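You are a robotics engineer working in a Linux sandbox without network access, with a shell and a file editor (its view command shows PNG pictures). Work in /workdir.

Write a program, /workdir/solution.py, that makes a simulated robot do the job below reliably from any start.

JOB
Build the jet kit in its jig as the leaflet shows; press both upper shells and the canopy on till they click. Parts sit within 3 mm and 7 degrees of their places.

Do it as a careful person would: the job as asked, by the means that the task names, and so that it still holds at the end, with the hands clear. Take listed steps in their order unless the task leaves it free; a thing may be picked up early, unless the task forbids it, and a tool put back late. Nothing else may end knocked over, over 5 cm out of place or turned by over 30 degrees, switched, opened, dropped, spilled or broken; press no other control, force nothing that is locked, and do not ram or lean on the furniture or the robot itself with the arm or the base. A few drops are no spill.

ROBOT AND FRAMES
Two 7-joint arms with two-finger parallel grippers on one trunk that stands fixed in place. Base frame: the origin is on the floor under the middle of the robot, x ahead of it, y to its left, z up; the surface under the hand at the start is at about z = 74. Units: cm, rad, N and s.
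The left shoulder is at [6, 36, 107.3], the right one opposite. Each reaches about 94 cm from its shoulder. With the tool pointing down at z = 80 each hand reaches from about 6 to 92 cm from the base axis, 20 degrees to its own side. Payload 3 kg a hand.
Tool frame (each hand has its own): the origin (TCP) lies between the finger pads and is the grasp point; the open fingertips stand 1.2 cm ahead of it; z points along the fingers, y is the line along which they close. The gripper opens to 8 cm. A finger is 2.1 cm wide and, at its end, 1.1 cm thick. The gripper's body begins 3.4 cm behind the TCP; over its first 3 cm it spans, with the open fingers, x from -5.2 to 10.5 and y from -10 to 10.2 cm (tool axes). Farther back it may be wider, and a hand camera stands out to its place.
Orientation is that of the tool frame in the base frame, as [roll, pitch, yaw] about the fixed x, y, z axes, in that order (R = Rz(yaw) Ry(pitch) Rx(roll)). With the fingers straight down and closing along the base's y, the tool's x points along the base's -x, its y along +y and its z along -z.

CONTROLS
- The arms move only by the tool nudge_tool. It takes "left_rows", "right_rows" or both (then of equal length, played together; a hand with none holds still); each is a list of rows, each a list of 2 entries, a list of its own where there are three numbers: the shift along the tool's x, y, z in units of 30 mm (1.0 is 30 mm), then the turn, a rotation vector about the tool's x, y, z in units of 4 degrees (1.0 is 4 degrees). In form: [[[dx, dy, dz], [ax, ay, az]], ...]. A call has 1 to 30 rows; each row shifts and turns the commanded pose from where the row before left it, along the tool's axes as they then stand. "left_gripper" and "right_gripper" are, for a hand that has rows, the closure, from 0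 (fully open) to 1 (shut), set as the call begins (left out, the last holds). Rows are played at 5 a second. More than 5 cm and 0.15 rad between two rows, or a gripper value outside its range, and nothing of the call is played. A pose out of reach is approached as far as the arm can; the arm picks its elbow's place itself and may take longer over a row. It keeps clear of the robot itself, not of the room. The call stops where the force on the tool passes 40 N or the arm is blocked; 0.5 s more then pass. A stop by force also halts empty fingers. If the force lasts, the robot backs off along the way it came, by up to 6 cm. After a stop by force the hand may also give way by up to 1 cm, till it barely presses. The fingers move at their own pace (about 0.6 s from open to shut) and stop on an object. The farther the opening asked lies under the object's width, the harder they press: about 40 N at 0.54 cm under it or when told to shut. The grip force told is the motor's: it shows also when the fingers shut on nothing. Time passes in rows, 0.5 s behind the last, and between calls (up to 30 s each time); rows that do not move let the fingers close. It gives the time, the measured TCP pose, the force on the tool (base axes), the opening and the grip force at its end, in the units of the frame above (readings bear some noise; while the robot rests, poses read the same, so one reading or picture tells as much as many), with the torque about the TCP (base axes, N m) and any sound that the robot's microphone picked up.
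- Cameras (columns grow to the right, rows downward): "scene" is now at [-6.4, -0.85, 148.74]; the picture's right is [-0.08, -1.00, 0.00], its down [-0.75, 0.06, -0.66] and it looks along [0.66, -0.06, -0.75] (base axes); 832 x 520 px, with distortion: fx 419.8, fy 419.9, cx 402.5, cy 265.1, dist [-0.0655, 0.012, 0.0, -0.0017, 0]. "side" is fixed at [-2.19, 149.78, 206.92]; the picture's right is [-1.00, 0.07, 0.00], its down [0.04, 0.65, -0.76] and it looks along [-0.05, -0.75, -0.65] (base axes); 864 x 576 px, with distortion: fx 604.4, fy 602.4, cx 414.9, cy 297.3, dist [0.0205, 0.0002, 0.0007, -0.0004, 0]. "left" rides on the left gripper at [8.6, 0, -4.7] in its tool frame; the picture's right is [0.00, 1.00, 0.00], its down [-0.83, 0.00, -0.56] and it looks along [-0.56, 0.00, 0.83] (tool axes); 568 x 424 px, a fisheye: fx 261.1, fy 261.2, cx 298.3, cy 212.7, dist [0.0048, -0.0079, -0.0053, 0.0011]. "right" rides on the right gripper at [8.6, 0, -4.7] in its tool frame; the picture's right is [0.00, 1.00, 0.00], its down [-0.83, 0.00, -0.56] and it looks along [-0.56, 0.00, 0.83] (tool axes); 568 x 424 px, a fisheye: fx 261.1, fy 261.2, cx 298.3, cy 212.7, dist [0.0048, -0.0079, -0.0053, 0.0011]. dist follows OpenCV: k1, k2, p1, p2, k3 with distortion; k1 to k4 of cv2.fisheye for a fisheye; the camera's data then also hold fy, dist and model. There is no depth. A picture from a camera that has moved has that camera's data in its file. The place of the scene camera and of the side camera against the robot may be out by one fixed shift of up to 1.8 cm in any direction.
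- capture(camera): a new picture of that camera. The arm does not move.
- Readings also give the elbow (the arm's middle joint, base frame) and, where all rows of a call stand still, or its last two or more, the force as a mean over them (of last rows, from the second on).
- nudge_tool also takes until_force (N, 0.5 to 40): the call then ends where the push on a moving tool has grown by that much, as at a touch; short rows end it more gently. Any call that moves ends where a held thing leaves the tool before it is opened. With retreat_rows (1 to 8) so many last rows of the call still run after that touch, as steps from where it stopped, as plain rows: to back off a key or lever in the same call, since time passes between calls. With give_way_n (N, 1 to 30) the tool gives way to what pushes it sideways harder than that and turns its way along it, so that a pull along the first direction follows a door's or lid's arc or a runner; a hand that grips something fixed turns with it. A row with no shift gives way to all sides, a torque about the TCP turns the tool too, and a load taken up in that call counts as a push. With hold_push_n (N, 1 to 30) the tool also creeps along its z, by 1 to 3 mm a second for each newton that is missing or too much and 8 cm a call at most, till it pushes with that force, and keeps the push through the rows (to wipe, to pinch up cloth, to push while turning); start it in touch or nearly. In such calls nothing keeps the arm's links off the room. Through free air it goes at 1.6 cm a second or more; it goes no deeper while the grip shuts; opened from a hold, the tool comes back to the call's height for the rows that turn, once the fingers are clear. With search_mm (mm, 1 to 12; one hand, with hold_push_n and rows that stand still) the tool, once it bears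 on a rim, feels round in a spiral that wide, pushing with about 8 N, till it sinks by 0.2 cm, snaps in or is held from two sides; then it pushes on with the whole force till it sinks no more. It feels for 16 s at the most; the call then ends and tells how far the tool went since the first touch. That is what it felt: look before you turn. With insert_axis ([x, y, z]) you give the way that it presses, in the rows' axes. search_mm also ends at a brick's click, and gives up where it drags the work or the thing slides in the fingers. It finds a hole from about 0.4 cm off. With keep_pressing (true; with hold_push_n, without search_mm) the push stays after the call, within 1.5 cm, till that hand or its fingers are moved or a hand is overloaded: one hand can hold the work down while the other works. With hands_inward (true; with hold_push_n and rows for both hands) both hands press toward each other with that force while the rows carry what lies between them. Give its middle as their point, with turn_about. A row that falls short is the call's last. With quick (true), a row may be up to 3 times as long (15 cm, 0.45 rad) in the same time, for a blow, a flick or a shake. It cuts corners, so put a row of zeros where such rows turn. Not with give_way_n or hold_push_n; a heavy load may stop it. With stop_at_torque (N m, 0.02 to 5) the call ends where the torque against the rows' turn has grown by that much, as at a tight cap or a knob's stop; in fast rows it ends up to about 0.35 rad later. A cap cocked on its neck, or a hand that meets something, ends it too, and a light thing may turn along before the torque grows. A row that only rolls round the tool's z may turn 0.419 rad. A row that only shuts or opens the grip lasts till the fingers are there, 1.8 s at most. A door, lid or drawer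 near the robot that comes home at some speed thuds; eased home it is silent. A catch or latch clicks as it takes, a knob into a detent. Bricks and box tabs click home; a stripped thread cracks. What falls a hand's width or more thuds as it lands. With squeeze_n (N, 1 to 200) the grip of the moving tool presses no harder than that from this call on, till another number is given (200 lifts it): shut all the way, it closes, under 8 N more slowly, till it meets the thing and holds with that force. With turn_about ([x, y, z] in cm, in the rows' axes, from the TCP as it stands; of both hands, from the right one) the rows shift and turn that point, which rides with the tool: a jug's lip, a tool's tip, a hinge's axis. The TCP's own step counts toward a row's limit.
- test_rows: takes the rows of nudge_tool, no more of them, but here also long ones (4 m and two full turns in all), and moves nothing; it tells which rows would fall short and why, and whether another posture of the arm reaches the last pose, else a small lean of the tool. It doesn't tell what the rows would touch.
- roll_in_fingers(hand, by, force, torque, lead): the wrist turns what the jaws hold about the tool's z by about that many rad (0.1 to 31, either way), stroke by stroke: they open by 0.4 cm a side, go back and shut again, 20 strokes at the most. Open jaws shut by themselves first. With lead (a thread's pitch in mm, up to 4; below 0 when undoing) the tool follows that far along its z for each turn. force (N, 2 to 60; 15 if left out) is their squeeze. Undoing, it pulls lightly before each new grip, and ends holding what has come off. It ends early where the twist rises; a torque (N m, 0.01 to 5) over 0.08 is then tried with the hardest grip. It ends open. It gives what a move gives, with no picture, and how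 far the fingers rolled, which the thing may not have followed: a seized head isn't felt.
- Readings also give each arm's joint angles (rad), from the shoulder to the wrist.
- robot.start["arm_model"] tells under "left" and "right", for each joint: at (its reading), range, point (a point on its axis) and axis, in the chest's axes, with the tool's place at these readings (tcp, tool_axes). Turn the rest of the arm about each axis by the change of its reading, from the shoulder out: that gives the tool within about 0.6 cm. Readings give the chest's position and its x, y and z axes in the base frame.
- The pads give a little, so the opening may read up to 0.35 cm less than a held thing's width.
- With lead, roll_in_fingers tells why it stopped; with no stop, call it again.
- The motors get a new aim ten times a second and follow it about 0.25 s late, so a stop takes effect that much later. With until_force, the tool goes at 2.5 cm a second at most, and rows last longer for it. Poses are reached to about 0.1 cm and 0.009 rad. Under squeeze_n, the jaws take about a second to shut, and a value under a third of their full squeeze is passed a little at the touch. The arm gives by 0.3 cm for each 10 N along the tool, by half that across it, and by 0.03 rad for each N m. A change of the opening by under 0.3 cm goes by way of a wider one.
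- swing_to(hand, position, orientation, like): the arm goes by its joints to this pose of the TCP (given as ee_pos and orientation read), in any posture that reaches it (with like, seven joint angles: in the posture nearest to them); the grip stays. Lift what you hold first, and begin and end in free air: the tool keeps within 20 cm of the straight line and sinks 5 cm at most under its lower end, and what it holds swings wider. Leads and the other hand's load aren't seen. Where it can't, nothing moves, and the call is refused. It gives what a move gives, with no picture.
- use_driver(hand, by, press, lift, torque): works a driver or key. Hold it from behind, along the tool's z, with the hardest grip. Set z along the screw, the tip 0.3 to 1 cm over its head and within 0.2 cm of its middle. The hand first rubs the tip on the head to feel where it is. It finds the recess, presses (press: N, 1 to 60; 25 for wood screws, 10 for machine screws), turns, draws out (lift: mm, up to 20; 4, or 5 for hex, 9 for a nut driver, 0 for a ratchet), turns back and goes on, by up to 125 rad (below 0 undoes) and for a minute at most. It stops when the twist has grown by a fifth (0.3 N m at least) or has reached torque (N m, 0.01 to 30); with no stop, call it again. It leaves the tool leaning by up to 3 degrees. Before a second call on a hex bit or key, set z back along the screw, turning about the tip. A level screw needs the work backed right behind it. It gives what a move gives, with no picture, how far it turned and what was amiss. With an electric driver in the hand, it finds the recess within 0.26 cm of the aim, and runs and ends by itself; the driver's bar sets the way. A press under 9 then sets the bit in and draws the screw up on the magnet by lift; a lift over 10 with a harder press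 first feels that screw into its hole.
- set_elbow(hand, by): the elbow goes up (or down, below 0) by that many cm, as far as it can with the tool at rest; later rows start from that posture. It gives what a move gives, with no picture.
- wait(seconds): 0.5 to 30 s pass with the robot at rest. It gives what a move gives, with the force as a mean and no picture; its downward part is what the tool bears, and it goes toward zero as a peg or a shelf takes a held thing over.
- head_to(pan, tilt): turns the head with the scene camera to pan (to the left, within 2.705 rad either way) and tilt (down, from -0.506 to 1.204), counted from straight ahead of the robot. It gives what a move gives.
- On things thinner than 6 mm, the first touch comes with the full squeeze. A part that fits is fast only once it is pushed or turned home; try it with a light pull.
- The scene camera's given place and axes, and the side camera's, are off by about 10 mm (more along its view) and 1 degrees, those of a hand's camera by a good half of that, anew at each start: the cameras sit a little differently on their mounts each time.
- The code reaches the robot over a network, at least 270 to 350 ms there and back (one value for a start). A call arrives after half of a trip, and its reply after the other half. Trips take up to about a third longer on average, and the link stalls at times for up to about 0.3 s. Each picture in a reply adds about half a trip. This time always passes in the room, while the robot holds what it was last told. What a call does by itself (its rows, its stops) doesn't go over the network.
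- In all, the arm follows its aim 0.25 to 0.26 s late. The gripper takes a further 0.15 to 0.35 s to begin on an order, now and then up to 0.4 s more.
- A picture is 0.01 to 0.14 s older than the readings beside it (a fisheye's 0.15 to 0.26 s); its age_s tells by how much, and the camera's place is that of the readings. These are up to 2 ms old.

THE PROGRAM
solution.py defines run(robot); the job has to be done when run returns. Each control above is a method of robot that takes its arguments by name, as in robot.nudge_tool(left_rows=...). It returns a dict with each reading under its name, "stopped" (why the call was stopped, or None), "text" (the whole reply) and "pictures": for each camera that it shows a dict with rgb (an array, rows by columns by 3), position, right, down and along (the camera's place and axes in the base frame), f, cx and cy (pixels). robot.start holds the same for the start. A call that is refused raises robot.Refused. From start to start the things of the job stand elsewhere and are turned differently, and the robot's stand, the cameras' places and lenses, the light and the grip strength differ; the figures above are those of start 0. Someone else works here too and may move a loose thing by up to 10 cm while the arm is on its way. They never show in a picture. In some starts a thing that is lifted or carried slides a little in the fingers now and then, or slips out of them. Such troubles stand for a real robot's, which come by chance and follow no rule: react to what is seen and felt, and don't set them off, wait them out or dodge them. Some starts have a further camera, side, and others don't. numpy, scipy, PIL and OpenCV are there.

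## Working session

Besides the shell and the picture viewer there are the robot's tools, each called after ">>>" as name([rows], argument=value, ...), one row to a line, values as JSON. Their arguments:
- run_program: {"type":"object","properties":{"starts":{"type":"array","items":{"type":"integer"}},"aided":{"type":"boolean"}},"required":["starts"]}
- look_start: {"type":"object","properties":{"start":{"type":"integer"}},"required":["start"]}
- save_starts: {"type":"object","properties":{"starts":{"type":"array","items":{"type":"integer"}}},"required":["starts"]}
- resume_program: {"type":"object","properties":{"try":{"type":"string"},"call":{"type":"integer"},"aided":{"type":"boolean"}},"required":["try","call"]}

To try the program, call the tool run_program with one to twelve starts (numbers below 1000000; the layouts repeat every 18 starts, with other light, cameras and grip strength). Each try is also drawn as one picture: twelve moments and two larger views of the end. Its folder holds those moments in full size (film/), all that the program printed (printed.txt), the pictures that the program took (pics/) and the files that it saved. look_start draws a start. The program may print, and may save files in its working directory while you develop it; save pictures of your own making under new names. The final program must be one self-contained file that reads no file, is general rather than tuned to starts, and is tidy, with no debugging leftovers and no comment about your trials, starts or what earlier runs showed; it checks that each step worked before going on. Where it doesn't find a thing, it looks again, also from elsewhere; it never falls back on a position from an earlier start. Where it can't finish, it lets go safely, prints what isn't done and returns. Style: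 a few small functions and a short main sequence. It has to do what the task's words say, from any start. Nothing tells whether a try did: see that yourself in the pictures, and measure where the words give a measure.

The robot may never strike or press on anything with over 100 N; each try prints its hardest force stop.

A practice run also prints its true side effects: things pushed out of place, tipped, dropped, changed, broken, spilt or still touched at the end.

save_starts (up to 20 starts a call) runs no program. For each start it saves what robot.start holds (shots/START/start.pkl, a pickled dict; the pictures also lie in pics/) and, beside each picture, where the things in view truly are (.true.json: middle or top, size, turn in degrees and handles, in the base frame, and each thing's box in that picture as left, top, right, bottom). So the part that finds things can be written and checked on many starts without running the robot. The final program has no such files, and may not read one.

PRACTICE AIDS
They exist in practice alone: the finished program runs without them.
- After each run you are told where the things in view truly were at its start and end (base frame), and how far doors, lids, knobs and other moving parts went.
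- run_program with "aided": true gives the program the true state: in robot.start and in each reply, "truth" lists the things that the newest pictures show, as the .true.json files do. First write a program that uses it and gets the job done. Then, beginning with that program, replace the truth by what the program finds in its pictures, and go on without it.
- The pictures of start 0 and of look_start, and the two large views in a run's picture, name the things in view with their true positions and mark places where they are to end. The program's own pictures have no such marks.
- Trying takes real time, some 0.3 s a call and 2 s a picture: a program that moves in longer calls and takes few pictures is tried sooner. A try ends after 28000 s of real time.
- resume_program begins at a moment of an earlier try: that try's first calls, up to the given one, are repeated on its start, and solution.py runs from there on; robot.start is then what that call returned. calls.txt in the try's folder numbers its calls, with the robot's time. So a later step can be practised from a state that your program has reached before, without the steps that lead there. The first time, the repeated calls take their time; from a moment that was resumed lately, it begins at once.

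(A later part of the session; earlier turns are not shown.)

```bash
cd /workdir; ls; wc -l src/*.py dev/*.py
```

```text
dev
mk.sh
pics
runs
shots
solution.py
src
start0
v
    75 src/a_base.py
   273 src/b_shapes.py
   218 src/c_pic.py
   121 src/d_arm.py
    68 src/e_fit.py
   187 src/f_find.py
   129 src/g_kit.py
   168 src/h_bench.py
   183 src/i_look.py
   118 src/j_plan.py
   114 src/k_act.py
    78 src/m_main.py
    53 dev/cal.py
    71 dev/debug.py
    69 dev/geo.py
    75 dev/lab.py
    22 dev/m_hull.py
    51 dev/m_parts.py
    41 dev/m_shell.py
   111 dev/mesh.py
    66 dev/mv.py
     4 dev/t_ik.py
   115 dev/x0.py
  2410 total
```

```bash
cd /workdir; cat src/a_base.py src/b_shapes.py src/c_pic.py
```

```text
"""Build the swing-wing trainer kit in its jig.

The hand cameras are calibrated on the grid of the cutting mat. Each part is found by matching its
shape to pictures, gripped where the hand has room both at the part and at its place, measured again
in the fingers, eased in by touch, and looked at afterwards. Lengths are in cm, angles in degrees.
A part's frame has x aft, y to starboard and z up; the jet's and the mat's have z = 0 on the mat.
"""
import itertools
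from dataclasses import dataclass, field
from functools import cache, cached_property

import cv2
import numpy as np
from numpy.linalg import inv, norm
from scipy.spatial import ConvexHull, KDTree
from scipy.spatial.transform import Rotation

cv2.setNumThreads(1)


class Trouble(Exception):
    """A step did not work out."""


# ---------------------------------------------------------------- poses

@cache
def turn(x=0, y=0, z=0):
    return Rotation.from_euler("xyz", (x, y, z), degrees=True).as_matrix()


def pose(at=(0, 0, 0), axes=np.eye(3)):
    result = np.eye(4)
    result[:3, :3], result[:3, 3] = axes, at
    return result


def twist(step):
    """The pose for a shift and a rotation vector (rad)."""
    return pose(step[:3], Rotation.from_rotvec(step[3:]).as_matrix())


def difference(start, end):
    """The shift and rotation vector that lead from one pose to another, in the axes of the first."""
    step = inv(start) @ end
    return np.r_[step[:3, 3], Rotation.from_matrix(step[:3, :3]).as_rotvec()]


def shifted(frame, by):
    return pose(frame[:3, 3] + by, frame[:3, :3])


def between(start, end, count):
    step = difference(start, end)
    return [start @ twist(step * share) for share in np.linspace(0, 1, count + 1)[1:]]


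def moved(frame, points):
    return np.asarray(points) @ frame[:3, :3].T + frame[:3, 3]


def unit(vectors):
    return vectors / (norm(vectors, axis=-1, keepdims=True) + 1e-12)


def dot(a, b):
    return np.einsum("...i,...i", a, b)


def lattice(*axes):
    return np.stack(np.meshgrid(*axes, indexing="ij"), -1).astype(float)


UP = np.array([0.0, 0.0, 1.0])
FINGERS_DOWN = turn(y=180)


# ---------------------------------------------------------------- shapes

def loft(rings, paint, capped=True):
    """A body through rings of points, as corners and painted faces; paint may differ from ring to ring."""
    rings = np.array(rings, float)
    count, size = rings.shape[:2]
    paints = [paint] * count if isinstance(paint, str) else paint
    faces = [([i * size + j, i * size + (j + 1) % size, (i + 1) * size + (j + 1) % size, (i + 1) * size + j], paints[i])
             for i in range(count - 1) for j in range(size)]
    if capped:
        faces += [(list(range(size)), paints[0]), (list(range((count - 1) * size, count * size)), paints[-1])]
    return rings.reshape(-1, 3), faces


def oblong(x, y, length, width, z):
    return [(x + a * length / 2, y + b * width / 2, z) for a, b in ((-1, -1), (1, -1), (1, 1), (-1, 1))]


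def block(x, y, length, width, bottom, top, paint):
    return loft([oblong(x, y, length, width, z) for z in (bottom, top)], paint)


def pocket(x, y, outer, inner, bottom, top, paint, floor=None):
    return loft([oblong(x, y, *outer, bottom), oblong(x, y, *outer, top), oblong(x, y, *inner, top),
                 oblong(x, y, *inner, floor or bottom)], paint, capped=False)


def plate(outline, half_width, paint):
    return loft([[(x, y, z) for x, z in outline] for y in (-half_width, half_width)], paint)


def turned(profile, paint, y=0, z=0):
    angles = np.arange(20) * np.pi / 10
    return loft([np.c_[np.full(20, x), y + r * np.cos(angles), z + r * np.sin(angles)] for x, r in profile], paint)


def arch(x, half_width, height, roundness, base=0, sweep=(0, 180), count=13):
    angles = np.radians(np.linspace(*sweep, count))
    return [(x, half_width * np.sign(c) * abs(c) ** roundness, base + height * abs(s) ** roundness)
            for c, s in zip(np.cos(angles), np.sin(angles))]


def aerofoil(lead, trail, half_thickness):
    return [(lead + u * (trail - lead), v * half_thickness)
            for u, v in ((0, 0), (.27, 1), (.65, 1), (1, 0), (.65, -1), (.27, -1))]


def mirrored(bodies):
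    return [(corners * (1, -1, 1), faces) for corners, faces in bodies]


def both_sides(*bodies):
    return list(bodies) + mirrored(bodies)


def hidden(points, eye, triangles):
    """Which points have a triangle between them and the eye."""
    a, b, c = (triangles - eye).astype(np.float32).transpose(1, 0, 2)
    rays, normal = (points - eye).astype(np.float32), np.cross(b - a, c - a)
    depth = dot(normal, a)
    covered = rays @ (normal * np.sign(depth)[:, None]).T * .996 > np.abs(depth)
    for start, end in ((a, b), (b, c), (c, a)):
        covered &= rays @ (np.cross(start, end - start) * np.sign(depth)[:, None]).T > 0
    return covered.any(1)


class Shape:
    """Bodies as triangles, as points along their edges and as painted points on their skin."""

    def __init__(self, bodies, spacing=.2):
        polygons = [(corners[face], paint) for corners, faces in bodies for face, paint in faces]
        self.triangles = np.array([(p[0], p[i], p[i + 1]) for p, _ in polygons for i in range(1, len(p) - 1)])
        self.corners = np.vstack([corners for corners, _ in bodies])
        self.sample_skin([paint for p, paint in polygons for _ in p[2:]], 1.5 * spacing)
        self.sample_edges(bodies, spacing)
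        self.centre = self.skin.mean(0)
        self.radius = norm(self.corners - self.centre, axis=1).max()
        self.cloud = np.vstack([self.skin, self.edges[::2]])

    def sample_skin(self, paints, spacing):
        a, b, c = self.triangles.transpose(1, 0, 2)
        normals = np.cross(b - a, c - a)
        area = np.cumsum(norm(normals, axis=1)) / 2
        which = np.searchsorted(area, np.arange(spacing ** 2 / 2, area[-1], spacing ** 2))
        shares = np.outer(np.arange(len(which)), (.7549, .5698)) % 1
        shares = np.where(shares.sum(1, keepdims=True) > 1, 1 - shares, shares)
        self.skin = a[which] + shares[:, :1] * (b - a)[which] + shares[:, 1:] * (c - a)[which]
        self.normals, self.paints = unit(normals[which]), np.array([PAINTS.index(paint) for paint in paints])[which]

    def sample_edges(self, bodies, spacing):
        rows = []
        for corners, faces in bodies:
            beside = {}
            for face, paint in faces:
                for ends in zip(face, face[1:] + face[:1]):
                    beside.setdefault(tuple(sorted(ends)), []).append((corners[face].mean(0), paint))
            for (i, j), sides in beside.items():
                length, along = norm(corners[j] - corners[i]), unit(corners[j] - corners[i])
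                flanks = np.array([sides[0][0], sides[-1][0]]) - corners[i]
                flanks = unit(flanks - np.outer(flanks @ along, along))
                sharp = flanks[0] @ flanks[1] > -.8 or sides[0][1] != sides[-1][1]
                count = max(1, round(length / spacing)) * (length > .06)
                rows += [(*(corners[i] + along * length * (k + .5) / count), *along, *flanks.ravel(), length / count, sharp)
                         for k in range(count)]
        self.edges, self.along, self.flank, self.other_flank, rest = np.split(np.array(rows), [3, 6, 9, 12], 1)
        self.lengths, self.sharp = rest[:, 0], rest[:, 1] > 0

    def outline(self, eye):
        """Which edge points lie on a contour as seen from the eye."""
        across = np.cross(self.edges - eye, self.along)
        return dot(across, self.flank) * dot(across, self.other_flank) > 0


# Log brightness, log red/green and log blue/green under a standard light, and how much each of them varies.
TONES = {"mat": (4.31, -.40, -.12, .3, .08, .04), "table": (5.05, .05, -.11, .18, .02, .025),
         "grey": (5.1, -.045, 0, .35, .035, .03), "white": (5.2, .01, -.06, .25, .03, .03),
         "cream": (5.34, .03, -.14, .22, .03, .04), "black": (3.7, -.02, -.05, .5, .09, .09),
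         "olive": (4.3, -.15, -.45, .55, .07, .16), "orange": (4.6, .52, -.55, .4, .17, .22),
         "steel": (4.85, 0, -.08, .6, .07, .06), "brass": (4.3, .31, -.56, .45, .09, .15),
         "iron": (4.1, .06, -.07, .45, .08, .09), "glass": (4.75, -.11, .01, .25, .05, .03),
         "wood": (4.7, .2, -.4, .4, .08, .12), "khaki": (4.19, -.03, -.27, .42, .05, .09),
         "yellow": (4.83, .12, -.54, .3, .07, .15)}
PAINTS = list(TONES)
DECK = 2.6


def hull_bodies():
    def deck(*stations):
        return loft([[(x, -w, DECK - .55), (x, w, DECK - .55), (x, w, DECK + .02), (x, -w, DECK + .02)]
                     for x, w in stations], "white")

    def seat(x, y, length, width, height):
        return pocket(x, y, (length + .3, width + .3), (length, width), DECK + .02, DECK + .02 + height, "white")

    def bulkhead(ends, half_width, height, roundness):
        return loft([arch(x, half_width, height, roundness, DECK) + [(x, -half_width, 2.05), (x, half_width, 2.05)]
                     for x in ends], "grey")

    return [deck((-10.07, 1.73), (-8, 1.95), (-4.1, 1.95)), deck((-4.21, 4.31), (15, 4.31), (18.59, 3.85)),
            seat(-8.59, 0, 1.8, 1.95, .36), seat(-4.01, 0, 6.15, 2.78, .35), seat(5.39, 0, 2.93, 2.93, .45),
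            seat(16.65, 0, 2.55, 2.55, .3), bulkhead((-10.41, -10.05), 1.72, 2.4, .6), bulkhead((18.59, 19), 3.71, 2.64, .4),
            turned([(-12.02, .55), (-11.82, .7), (-10.45, .7)], "white", 0, 3.4),
            *both_sides(seat(-1.91, 3.09, 3.75, 1.66, .27), seat(11, 1.7, 6.75, 2.15, .68),
                        turned([(20.5, .45), (20.3, .6), (19, .6)], "white", 1.7, 3.87))]


def fixture_bodies():
    """The jig and the rests, in the mat's frame."""
    jig = both_sides(block(-6.55, 2.25, 1.7, .55, 0, 2.4, "wood"), block(-4.7, 3.4, .8, 1.45, 0, 2.4, "wood"),
                     *(block(x, 4.67, 1.7, .6, 0, 2.4, "wood") for x in (-.55, 12.45)))
    rails = [block(x, y + side * offset, length, width, 0, height, "wood")
             for x, y, length, offset, width, height in
             ((11.2, -11, 5.2, 1.15, .25, .5), (21, -11, 5.2, 1.15, .25, .5), (28.6, -12.47, 1.6, 1.28, .25, .5),
              (34.4, -12.47, 1.6, 1.28, .25, .5), (41.4, -8.15, 4, .4, .4, .9), (41.4, -12.95, 4, .4, .4, .9),
              (-16.6, -13.03, 1.6, 1.75, .3, .8)) for side in (-1, 1)]
    bars = [block(x, y, 6.4, .8, 0, 1.3, "black") for x, y in ((30.3, 6), (30.3, 11.8), (40.3, 7.6), (40.3, 1.7))]
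    return jig + rails + bars + [block(19.45, 0, .85, 3.2, 0, 2.4, "wood")]


def tub_bodies():
    return [block(0, 0, 5.95, 2.56, 0, .18, "olive")] + [
        body for x in (-1.39, 1.39) for body in (pocket(x, 0, (2.76, 2.58), (1.74, 1.63), .18, 1.56, "olive", .35),
                                                 block(x - 1.03, 0, .31, 1.94, 1.56, 2.13, "black"))]


def seat_bodies():
    return [plate([(.12, 1.3), (.12, 2.52), (.67, 2.52), (.67, 0), (-.67, 0), (-.67, 1.3)], .68, "black"),
            plate([(-.65, 1.3), (.12, 1.3), (.12, 2.46), (0, 2.46), (0, 1.41), (-.65, 1.41)], .53, "khaki"),
            block(.34, 0, .64, .89, 2.52, 3.02, "black"), block(-.05, 0, .14, .63, 2.88, 3.02, "yellow")]


def intake_bodies():
    return [plate([(-1.79, 0), (1.79, 0), (1.79, 2.33), (-2.67, 2.17), (-1.79, .4)], .735, "grey"),
            *both_sides(block(-1.41, .74, .3, .02, .74, 2.18, "orange"))]


def spar_bodies():
    bar = [[(x * width / 2, y, z) for x, z in ((-1, .76), (1, .76), (1, 1.17), (-1, 1.17))]
           for y, width in ((1.4, 2.23), (7.8, 2.23), (8.2, 1.7))]
    return [block(0, 0, 2.8, 2.8, 0, 2.35, "cream"), *both_sides(loft(bar, "cream"))]


def tailplane_bodies():
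    def blade(stations, paint):
        return loft([[(lead, y, .7 - t), (trail, y, .7 - t), (trail, y, .7 + t), (lead, y, .7 + t)]
                     for y, lead, trail, t in stations], paint)
    return [block(0, 0, 2.39, 2.39, 0, 1.82, "grey"),
            *both_sides(blade([(1.2, -1.4, 1.41, .15), (4.43, -1.4, 1.41, .15)], "grey"),
                        blade([(4.43, -1.4, 1.93, .14), (8.58, 1.8, 3.88, .08), (9.5, 2.5, 4.31, .07)], ["grey", "orange"]))]


def front_shell_bodies():
    nose = ((-5.2, 1.8, 2.36), (-3.8, 1.85, 2.49), (-2.51, 1.92, 2.63))
    cheek = [arch(x, w, h, .53, 0, (0, 78), 7) + [(x, .8, h - .4), (x, w - .55, h - .5), (x, w - .55, 0)] for x, w, h in nose]
    wall = [[(x, y, z) for y, z in ((1.93, 0), (1.92, 1), (1.88, 1.8), (1.77, 2.33), (1.37, 2.33), (1.37, 0))]
            for x in (-2.51, 4.19)]
    panel = [[(x, -.8, h - .4), (x, -.8, h - .03), (x, 0, h), (x, .8, h - .03), (x, .8, h - .4)] for x, _, h in nose[::2]]
    return [loft(panel, "iron"), loft([arch(4.19, 1.93, 2.65, .53, count=17), arch(5.14, 1.93, 2.8, .53, count=17)], "grey"),
            *both_sides(loft(cheek, "grey"), loft(wall, "grey"), block(.9, 1.91, 5, .06, .83, 1.1, "orange"))]


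def rear_shell_bodies():
    def half_width(x):
        return np.interp(x, (14.6, 18.15), (4.29, 3.85))

    def roof(x, height):
        inner = half_width(x) - 1
        rise = np.degrees(np.arcsin((1.5 / height) ** (1 / .37)))
        return arch(x, half_width(x), height, .37, 0, (rise, 180 - rise), 11) + [
            (x, -inner, 1.5), (x, -inner, 2.4), (x, inner, 2.4), (x, inner, 1.5)]

    skirts = [loft([[(x, half_width(x) - d, z) for d, z in ((0, low), (.05, 1.5), (1, 1.5), (1, low))] for x in ends], "grey")
              for *ends, low in ((0, 3.87, 0), (3.87, 6.15, 1.3), (6.15, 14.8, 0), (14.8, 18.15, .9))]
    spine = [arch(x, w, h, .54, 2.6, count=11)
             for x, w, h in ((0, 1.2, 1.54), (3, 1.2, 1.52), (6, 1.15, 1.3), (9.5, 1, 1.05), (13.6, .55, .36))]
    return [loft([roof(0, 2.8), roof(14.6, 2.77), roof(18.15, 2.65)], "grey"), loft(spine, "grey"),
            *both_sides(*skirts, pocket(15.28, 2.62, (3.72, .85), (3.35, .47), 2.4, 3.61, "grey", 2.8))]


def canopy_bodies():
    stations = ((-3.28, .7), (-3.15, .8), (-2.12, 1.66), (-1.99, 1.7), (0, 1.82), (.13, 1.82), (2.2, 1.75), (3.17, 1.42), (3.3, 1.39))
    paints = ["iron", "glass", "iron", "glass", "iron", "glass", "glass", "iron"]
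    return [loft([arch(x, 1.57, height, .57) for x, height in stations], paints)]


def fin_bodies():
    blade = [[(x, y, z) for x, y in aerofoil(lead, trail, t)] for lead, trail, t, z in ((-2.59, 2.63, .2, .93), (1.55, 3.82, .12, 5.82))]
    return [loft(blade, "orange"), block(0, 0, 3.1, .34, 0, .93, "orange"),
            plate([(-.53, 2.23), (1.49, 2.23), (1.75, 2.97), (.05, 2.97)], .21, "white")]


def wing_bodies():
    stations = ((0, -3.5, 3.93, .42), (10.41, 2.1, 5.74, .19), (11.41, 2.64, 5.91, .17))
    return [loft([[(x, y, z) for x, z in aerofoil(lead, trail, t)] for y, lead, trail, t in stations], ["grey", "orange"])]


def engine_bodies():
    profile = [(-3.32, .82), (-3.07, 1), (-1.2, 1), (-1.15, .9), (-.45, .9), (.2, 1), (3.04, 1), (3.32, .85)]
    return [turned(profile, ["steel"] * 3 + ["brass"] * 4)]


def nozzle_bodies():
    return [turned([(1.5, .66), (0, .66), (0, 1.12), (1.08, 1.15), (2.59, .9), (2.59, .85), (1.6, .7)], "iron")]


def nose_bodies():
    return [turned([(-1.5, .75), (0, .75), (0, 1.7), (-1.1, 1.64), (-2.2, 1.46), (-3.3, 1.11), (-4.4, .64), (-5.1, .24),
                    (-5.4, .04)], "black")]


SHAPES = {
    "hull": Shape(hull_bodies(), .3), "fixtures": Shape(fixture_bodies(), .3),
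    "ballast": Shape([block(0, 0, 1.54, 1.73, 0, 1.51, "steel")], .12), "tub": Shape(tub_bodies()),
    "seat": Shape(seat_bodies(), .12), "intake": Shape(intake_bodies(), .15), "engine": Shape(engine_bodies()),
    "tailplane": Shape(tailplane_bodies(), .25), "spar": Shape(spar_bodies(), .25),
    "front shell": Shape(front_shell_bodies(), .25), "rear shell": Shape(rear_shell_bodies(), .35),
    "fin": Shape(fin_bodies()), "canopy": Shape(canopy_bodies()), "nozzle": Shape(nozzle_bodies(), .15),
    "nose cone": Shape(nose_bodies()),
    "starboard wing": Shape(wing_bodies(), .25), "port wing": Shape(mirrored(wing_bodies()), .25)}



ROUND = ("engine", "nozzle", "nose cone")


@cache
def symmetries(kind):
    """The turns that leave a part as it was, other than the roll of a round one."""
    flips = {"ballast": [(0, 0, 180), (180, 0, 0), (0, 180, 0)], "spar": [(0, 0, 180)]}.get(kind, [])
    middle = pose((0, 0, SHAPES[kind].corners[:, 2].max() / 2))
    return [np.eye(4)] + [middle @ pose(axes=turn(*flip)) @ inv(middle) for flip in flips]


# ---------------------------------------------------------------- pictures

MAT_CORNERS = np.array([(-37.0, -17.0), (47.0, 17.0)])
MAT_THICKNESS = 1.0
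TABLE_CORNERS = np.array([(-61.0, -20.8), (70.5, 40.0)])
GRID_CROSSING = np.array([1.0, .99])
GRID_PITCH = np.array([1.9905, 1.978])
GRID_HEIGHT = 0.045
FINGER = np.array([((-1.05, inner, back), (1.05, outer, front)) for front, back, inner, outer in
                   ((1.25, .3, 0, 1.12), (.3, -.6, 0, 1.4), (-.6, -1.4, .05, 1.9), (-1.4, -3.4, .7, 2.7))])
TONE_LOW, TONE_STEP, TONE_COUNT = np.array([2.5, -.8, -1.2]), np.array([.1, .015, .015]), (36, 120, 110)


def given_camera(shot):
    axes = np.column_stack([shot["right"], shot["down"], shot["along"]])
    return pose(shot["position"], Rotation.from_matrix(axes).as_matrix())


class Picture:
    """A picture and the camera that took it; a hand camera sits where its arm's calibration says."""

    tone_rows = None

    def __init__(self, shot, arm=None):
        self.rgb, self.arm, self.given = shot["rgb"], arm, given_camera(shot)
        self.focal, self.centre = np.array([shot["f"], shot.get("fy", shot["f"])]), np.array([shot["cx"], shot["cy"]])
        self.dist, self.fisheye = np.array(shot.get("dist", [0] * 5), float), shot.get("model") == "fisheye"
        if arm:
            self.tool, self.gap = self.given @ inv(arm.given_mount), arm.gap

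    @property
    def camera(self):
        return self.tool @ self.arm.mount if self.arm else self.given

    @property
    def eye(self):
        return self.camera[:3, 3]

    def project(self, points):
        local, k = moved(inv(self.camera), points), self.dist
        across = np.hypot(local[..., 0], local[..., 1]) + 1e-9
        angle = np.arctan2(across, local[..., 2])
        if self.fisheye:
            radius = angle * np.polyval([k[3], k[2], k[1], k[0], 1], angle ** 2)
        else:
            radius = np.tan(np.minimum(angle, 1.0))
            radius = radius * np.polyval([k[4], k[1], k[0], 1], radius ** 2)
        return (self.centre + self.focal * local[..., :2] * (radius / across)[..., None]).astype(np.float32)

    def sample(self, image, pixels):
        flat = pixels.reshape(len(pixels), -1, 2).astype(np.float32)
        return cv2.remap(image, flat, None, cv2.INTER_LINEAR).reshape(pixels.shape[:-1] + image.shape[2:])

    def plan_view(self, frame, xs, ys, z=0.0):
        """The picture as it lies on a level of a frame, indexed by x and y, and where it shows that level."""
        points = moved(frame, lattice(xs, ys, [z])[:, :, 0])
        pixels = self.project(points)
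        return self.sample(self.rgb, pixels).astype(np.float32), self.shows(pixels)

    def shows(self, pixels):
        return self.sample(self.open_view, pixels) == 255

    @cached_property
    def open_view(self):
        """The pixels that show the room rather than the gripper or the rim of the lens."""
        mask = np.full(self.rgb.shape[:2], 255, np.uint8)
        if self.arm:
            mask[norm(lattice(*map(np.arange, mask.shape)) - self.centre[::-1], axis=-1) > self.focal[0]] = 0
            palm = [(2.2, y, -3.3) for y in np.linspace(-10, 10, 11)] + [(8, y, -9) for y in (10, -10)]
            cv2.fillPoly(mask, [self.project(moved(self.tool, palm)).round().astype(np.int32)], 0)
            mask[int(self.project(moved(self.tool, palm[5]))[1]):] = 0
            for pixels in self.project(moved(self.tool, box_corners(finger_boxes(self.gap, self.gap)))):
                cv2.fillConvexPoly(mask, cv2.convexHull(pixels.round().astype(np.int32)), 0)
        return cv2.erode(mask, np.ones((5, 5), np.uint8), borderValue=0)

    @cached_property
    def plain(self):
        """The picture with the mat's thin grid lines taken out."""
        opened = cv2.morphologyEx(self.rgb, cv2.MORPH_OPEN, cv2.getStructuringElement(cv2.MORPH_ELLIPSE, (5, 5)))
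        on_mat = cv2.erode(is_mat(opened).astype(np.uint8), np.ones((3, 3), np.uint8))
        return np.where(on_mat[..., None] > 0, opened, self.rgb)

    def tones(self, mat):
        """Each pixel's row in the table of tones, under the standard light."""
        if self.tone_rows is None:
            red, green, blue = np.moveaxis(np.log(cv2.blur(self.plain, (2, 2)) + np.float32(2)) + lighting(self, mat), -1, 0)
            steps = (np.dstack([(red + green + blue) / 3, red - green, blue - green]) - TONE_LOW) / TONE_STEP
            self.tone_rows = np.ravel_multi_index(steps.round().astype(int).T, TONE_COUNT, mode="clip").T.astype(np.int32)
        return self.tone_rows


@cache
def odds_table():
    """For each tone and paint, from 0 to 255: how much better that paint explains it than bare ground or chance."""
    seen = np.float32(TONE_LOW + TONE_STEP * lattice(*map(np.arange, TONE_COUNT)).reshape(-1, 3))
    density = np.column_stack([(1 + (((seen - tone[:3]) / tone[3:]) ** 2).sum(1) / 5) ** -4 / tone[3:].prod()
                               for tone in np.float32(list(TONES.values()))])
    rivals = np.column_stack([density[:, 2:].max(1)] * 2 + [density[:, :2].max(1)] * (len(PAINTS) - 2))
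    return np.uint8(255 * density / (density + rivals / 3 + 8))


def within(corners, points, margin=0.0):
    return ((points[..., :2] > corners[0] + margin) & (points[..., :2] < corners[1] - margin)).all(-1)


def lighting(picture, mat):
    """What to add to a picture's log colours so that mat and table look as they do under a standard light."""
    eye, span = moved(inv(mat), picture.eye), np.arange(-25, 25, .7)
    spots = lattice(eye[0] + span, eye[1] + span)
    view, shown = picture.plan_view(mat, eye[0] + span, eye[1] + span, -.3)
    on_mat = shown & within(MAT_CORNERS, spots, 1) & is_mat(view)
    on_table = shown & within(TABLE_CORNERS, spots, 1) & ~within(MAT_CORNERS, spots, -1) & (spots[..., 1] < 19)
    ratios = np.vstack([(57, 88, 78) / (view[on_mat] + 2), (170, 160, 144) / (view[on_table] + 2)])
    return np.median(np.log(ratios), axis=0) if len(ratios) > 20 else np.zeros(3)


def box_corners(boxes):
    """The corners of boxes that are given by their lowest and highest ones."""
    return boxes[:, list(itertools.product((0, 1), repeat=3)), (0, 1, 2)]


def finger_boxes(closed, opened):
    """All that the fingers sweep between two openings, as boxes in the tool's frame."""
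    one = FINGER + np.array([(0, closed / 2, 0), (0, opened / 2, 0)])
    return np.concatenate([one, np.sort(one * (1, -1, 1), axis=1)])


def is_mat(rgb):
    red, green, blue = np.moveaxis(rgb.astype(np.float32), -1, 0)
    return (green > 1.2 * red + 3) & (green > .9 * blue) & (blue > 1.05 * red)


def mat_outline(pictures, guess, cell):
    """The frame of the mat, from the green in a plan view about a guessed frame."""
    xs, ys = np.arange(-75, 85, cell), np.arange(-55, 55, cell)
    green, seen = np.zeros((2, len(xs), len(ys)), np.float32)
    for picture in pictures:
        view, shown = picture.plan_view(guess, xs, ys)
        green += is_mat(cv2.blur(view, (3, 3))) & shown
        seen += shown
    mask = cv2.morphologyEx((green > .5 * seen).astype(np.uint8), cv2.MORPH_OPEN, np.ones((3, 3)))
    mask = cv2.morphologyEx(mask, cv2.MORPH_CLOSE, np.ones((int(3 / cell) | 1,) * 2))
    outlines = cv2.findContours(mask, cv2.RETR_EXTERNAL, cv2.CHAIN_APPROX_NONE)[0]
    if not outlines:
        return None
    corners = cv2.boxPoints(cv2.minAreaRect(max(outlines, key=cv2.contourArea)))[:, ::-1] * cell + (xs[0], ys[0])
    short, long = sorted(np.diff(corners[:3], axis=0), key=norm)
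    if np.abs(np.array([norm(long), norm(short)]) / np.ptp(MAT_CORNERS, axis=0) - 1).max() > .15:
        return None
    middle = pose((*corners.mean(0), 0), turn(z=np.degrees(np.arctan(long[1] / long[0]))))
    return guess @ middle @ pose((*-MAT_CORNERS.mean(0), 0))


def grid_marks(picture, mat, per_cm=16):
    """Rays (in the camera's axes) to points on the mat's grid lines, and the mat axis that each line crosses."""
    eye = moved(inv(mat), picture.eye)
    span = np.arange(-.8, .8, 1 / per_cm / eye[2]) * eye[2]
    view, shown = picture.plan_view(mat, eye[0] + span, eye[1] + span, GRID_HEIGHT)
    green, level = (is_mat(cv2.blur(view, (9, 9))) & shown).astype(np.uint8), np.log(view.mean(2) + 10)
    points, crossed = [], []
    for axis, (plain, image) in enumerate([(green.T, level.T), (green, level)]):
        plain = cv2.erode(plain, np.ones((21, 9), np.uint8), borderValue=0)[::per_cm] > 0
        image = cv2.blur(image, (1, 17))[::per_cm]
        ridge = cv2.GaussianBlur(image, (9, 1), 1) - cv2.GaussianBlur(image, (21, 1), 3)
        row, column = np.nonzero(plain & (ridge > .012) & (ridge == cv2.dilate(ridge, np.ones((1, 25)))))
        before, at, after = (ridge[row, column + k] for k in (-1, 0, 1))
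        across, along = span[column] + (before - after) / (before - 2 * at + after) / 2 / per_cm, span[row * per_cm]
        points.append(np.c_[(along, across) if axis else (across, along)] + eye[:2])
        crossed += [axis] * len(row)
    points = np.c_[np.vstack(points), np.full(len(crossed), GRID_HEIGHT)]
    return unit(moved(inv(picture.camera) @ mat, points)), np.array(crossed, int)


def grid_equations(pictures, marks, mat):
    """For all marks: where they fall across their lines, and how that varies with the mount and the mat."""
    rows = []
    for picture, (rays, axis) in zip(pictures, marks):
        camera, each = inv(mat) @ picture.camera, np.arange(len(axis))
        rays = rays @ camera[:3, :3].T
        reach = rays * ((GRID_HEIGHT - camera[2, 3]) / rays[:, 2])[:, None]
        hits, across = camera[:3, 3] + reach, np.eye(3)[axis]
        slope = across - np.outer(rays[each, axis] / rays[:, 2], UP)
        pixel = norm(reach, axis=1) * norm(slope, axis=1) / picture.focal[0]
        rows.append(np.c_[axis, hits[each, axis], pixel, slope @ camera[:3, :3], np.cross(reach, slope) @ camera[:3, :3],
                          -across[:, :2], -np.cross(hits, across)[:, 2]])
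    rows = np.vstack(rows)
    return rows[:, 0].astype(int), rows[:, 1], rows[:, 2], rows[:, 3:]


def grid_step(axis, place, pixel, slope, spread):
    """The change that brings the marks onto their nearest lines, and how many pixels they now miss them by."""
    miss = ((place / GRID_PITCH[axis] + .5) % 1 - .5) * GRID_PITCH[axis] / pixel
    weight = (1 + (miss / spread) ** 2) ** -.5
    return -np.linalg.lstsq(slope * (weight / pixel)[:, None], miss * weight, rcond=None)[0], np.median(np.abs(miss))


def calibrate(arm, pictures, mat):
    """Correct a hand camera's mount till the grid lines in all its pictures agree; gives the grid's frame."""
    marks = [grid_marks(picture, mat) for picture in pictures]
    axis, place, _, slope = (column[::5] for column in grid_equations(pictures, marks, mat))
    if len(axis) < 100:
        raise Trouble("the mat's grid cannot be seen")
    shifts = lattice(np.arange(-2, 2.1, .25), np.arange(-2, 2.1, .25), np.arange(-3, 3.1, .3)).reshape(-1, 3)
    phases = np.array([[np.exp(2j * np.pi / GRID_PITCH[k] * (place + slope[:, :3] @ shift)[axis == k]).mean()
                        for k in (0, 1)] for shift in shifts])
    best = np.abs(phases).sum(1).argmax()
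    arm.mount = arm.mount @ pose(shifts[best])
    grid = mat @ pose((*np.angle(phases[best]) / 2 / np.pi * GRID_PITCH, 0))
    for count, spread in enumerate([5, 4, 3, 2, 1.5, 1, .7, .5, .5, .5, .5]):
        if count == 7:
            marks = [grid_marks(picture, grid) for picture in pictures]
        step, miss = grid_step(*grid_equations(pictures, marks, grid), spread)
        arm.mount, grid = arm.mount @ twist(step[:6]), grid @ twist([*step[6:8], 0, 0, 0, step[8]])
    if miss > .6:
        raise Trouble(f"the {arm.side} camera does not agree with the mat's grid")
    return grid
```

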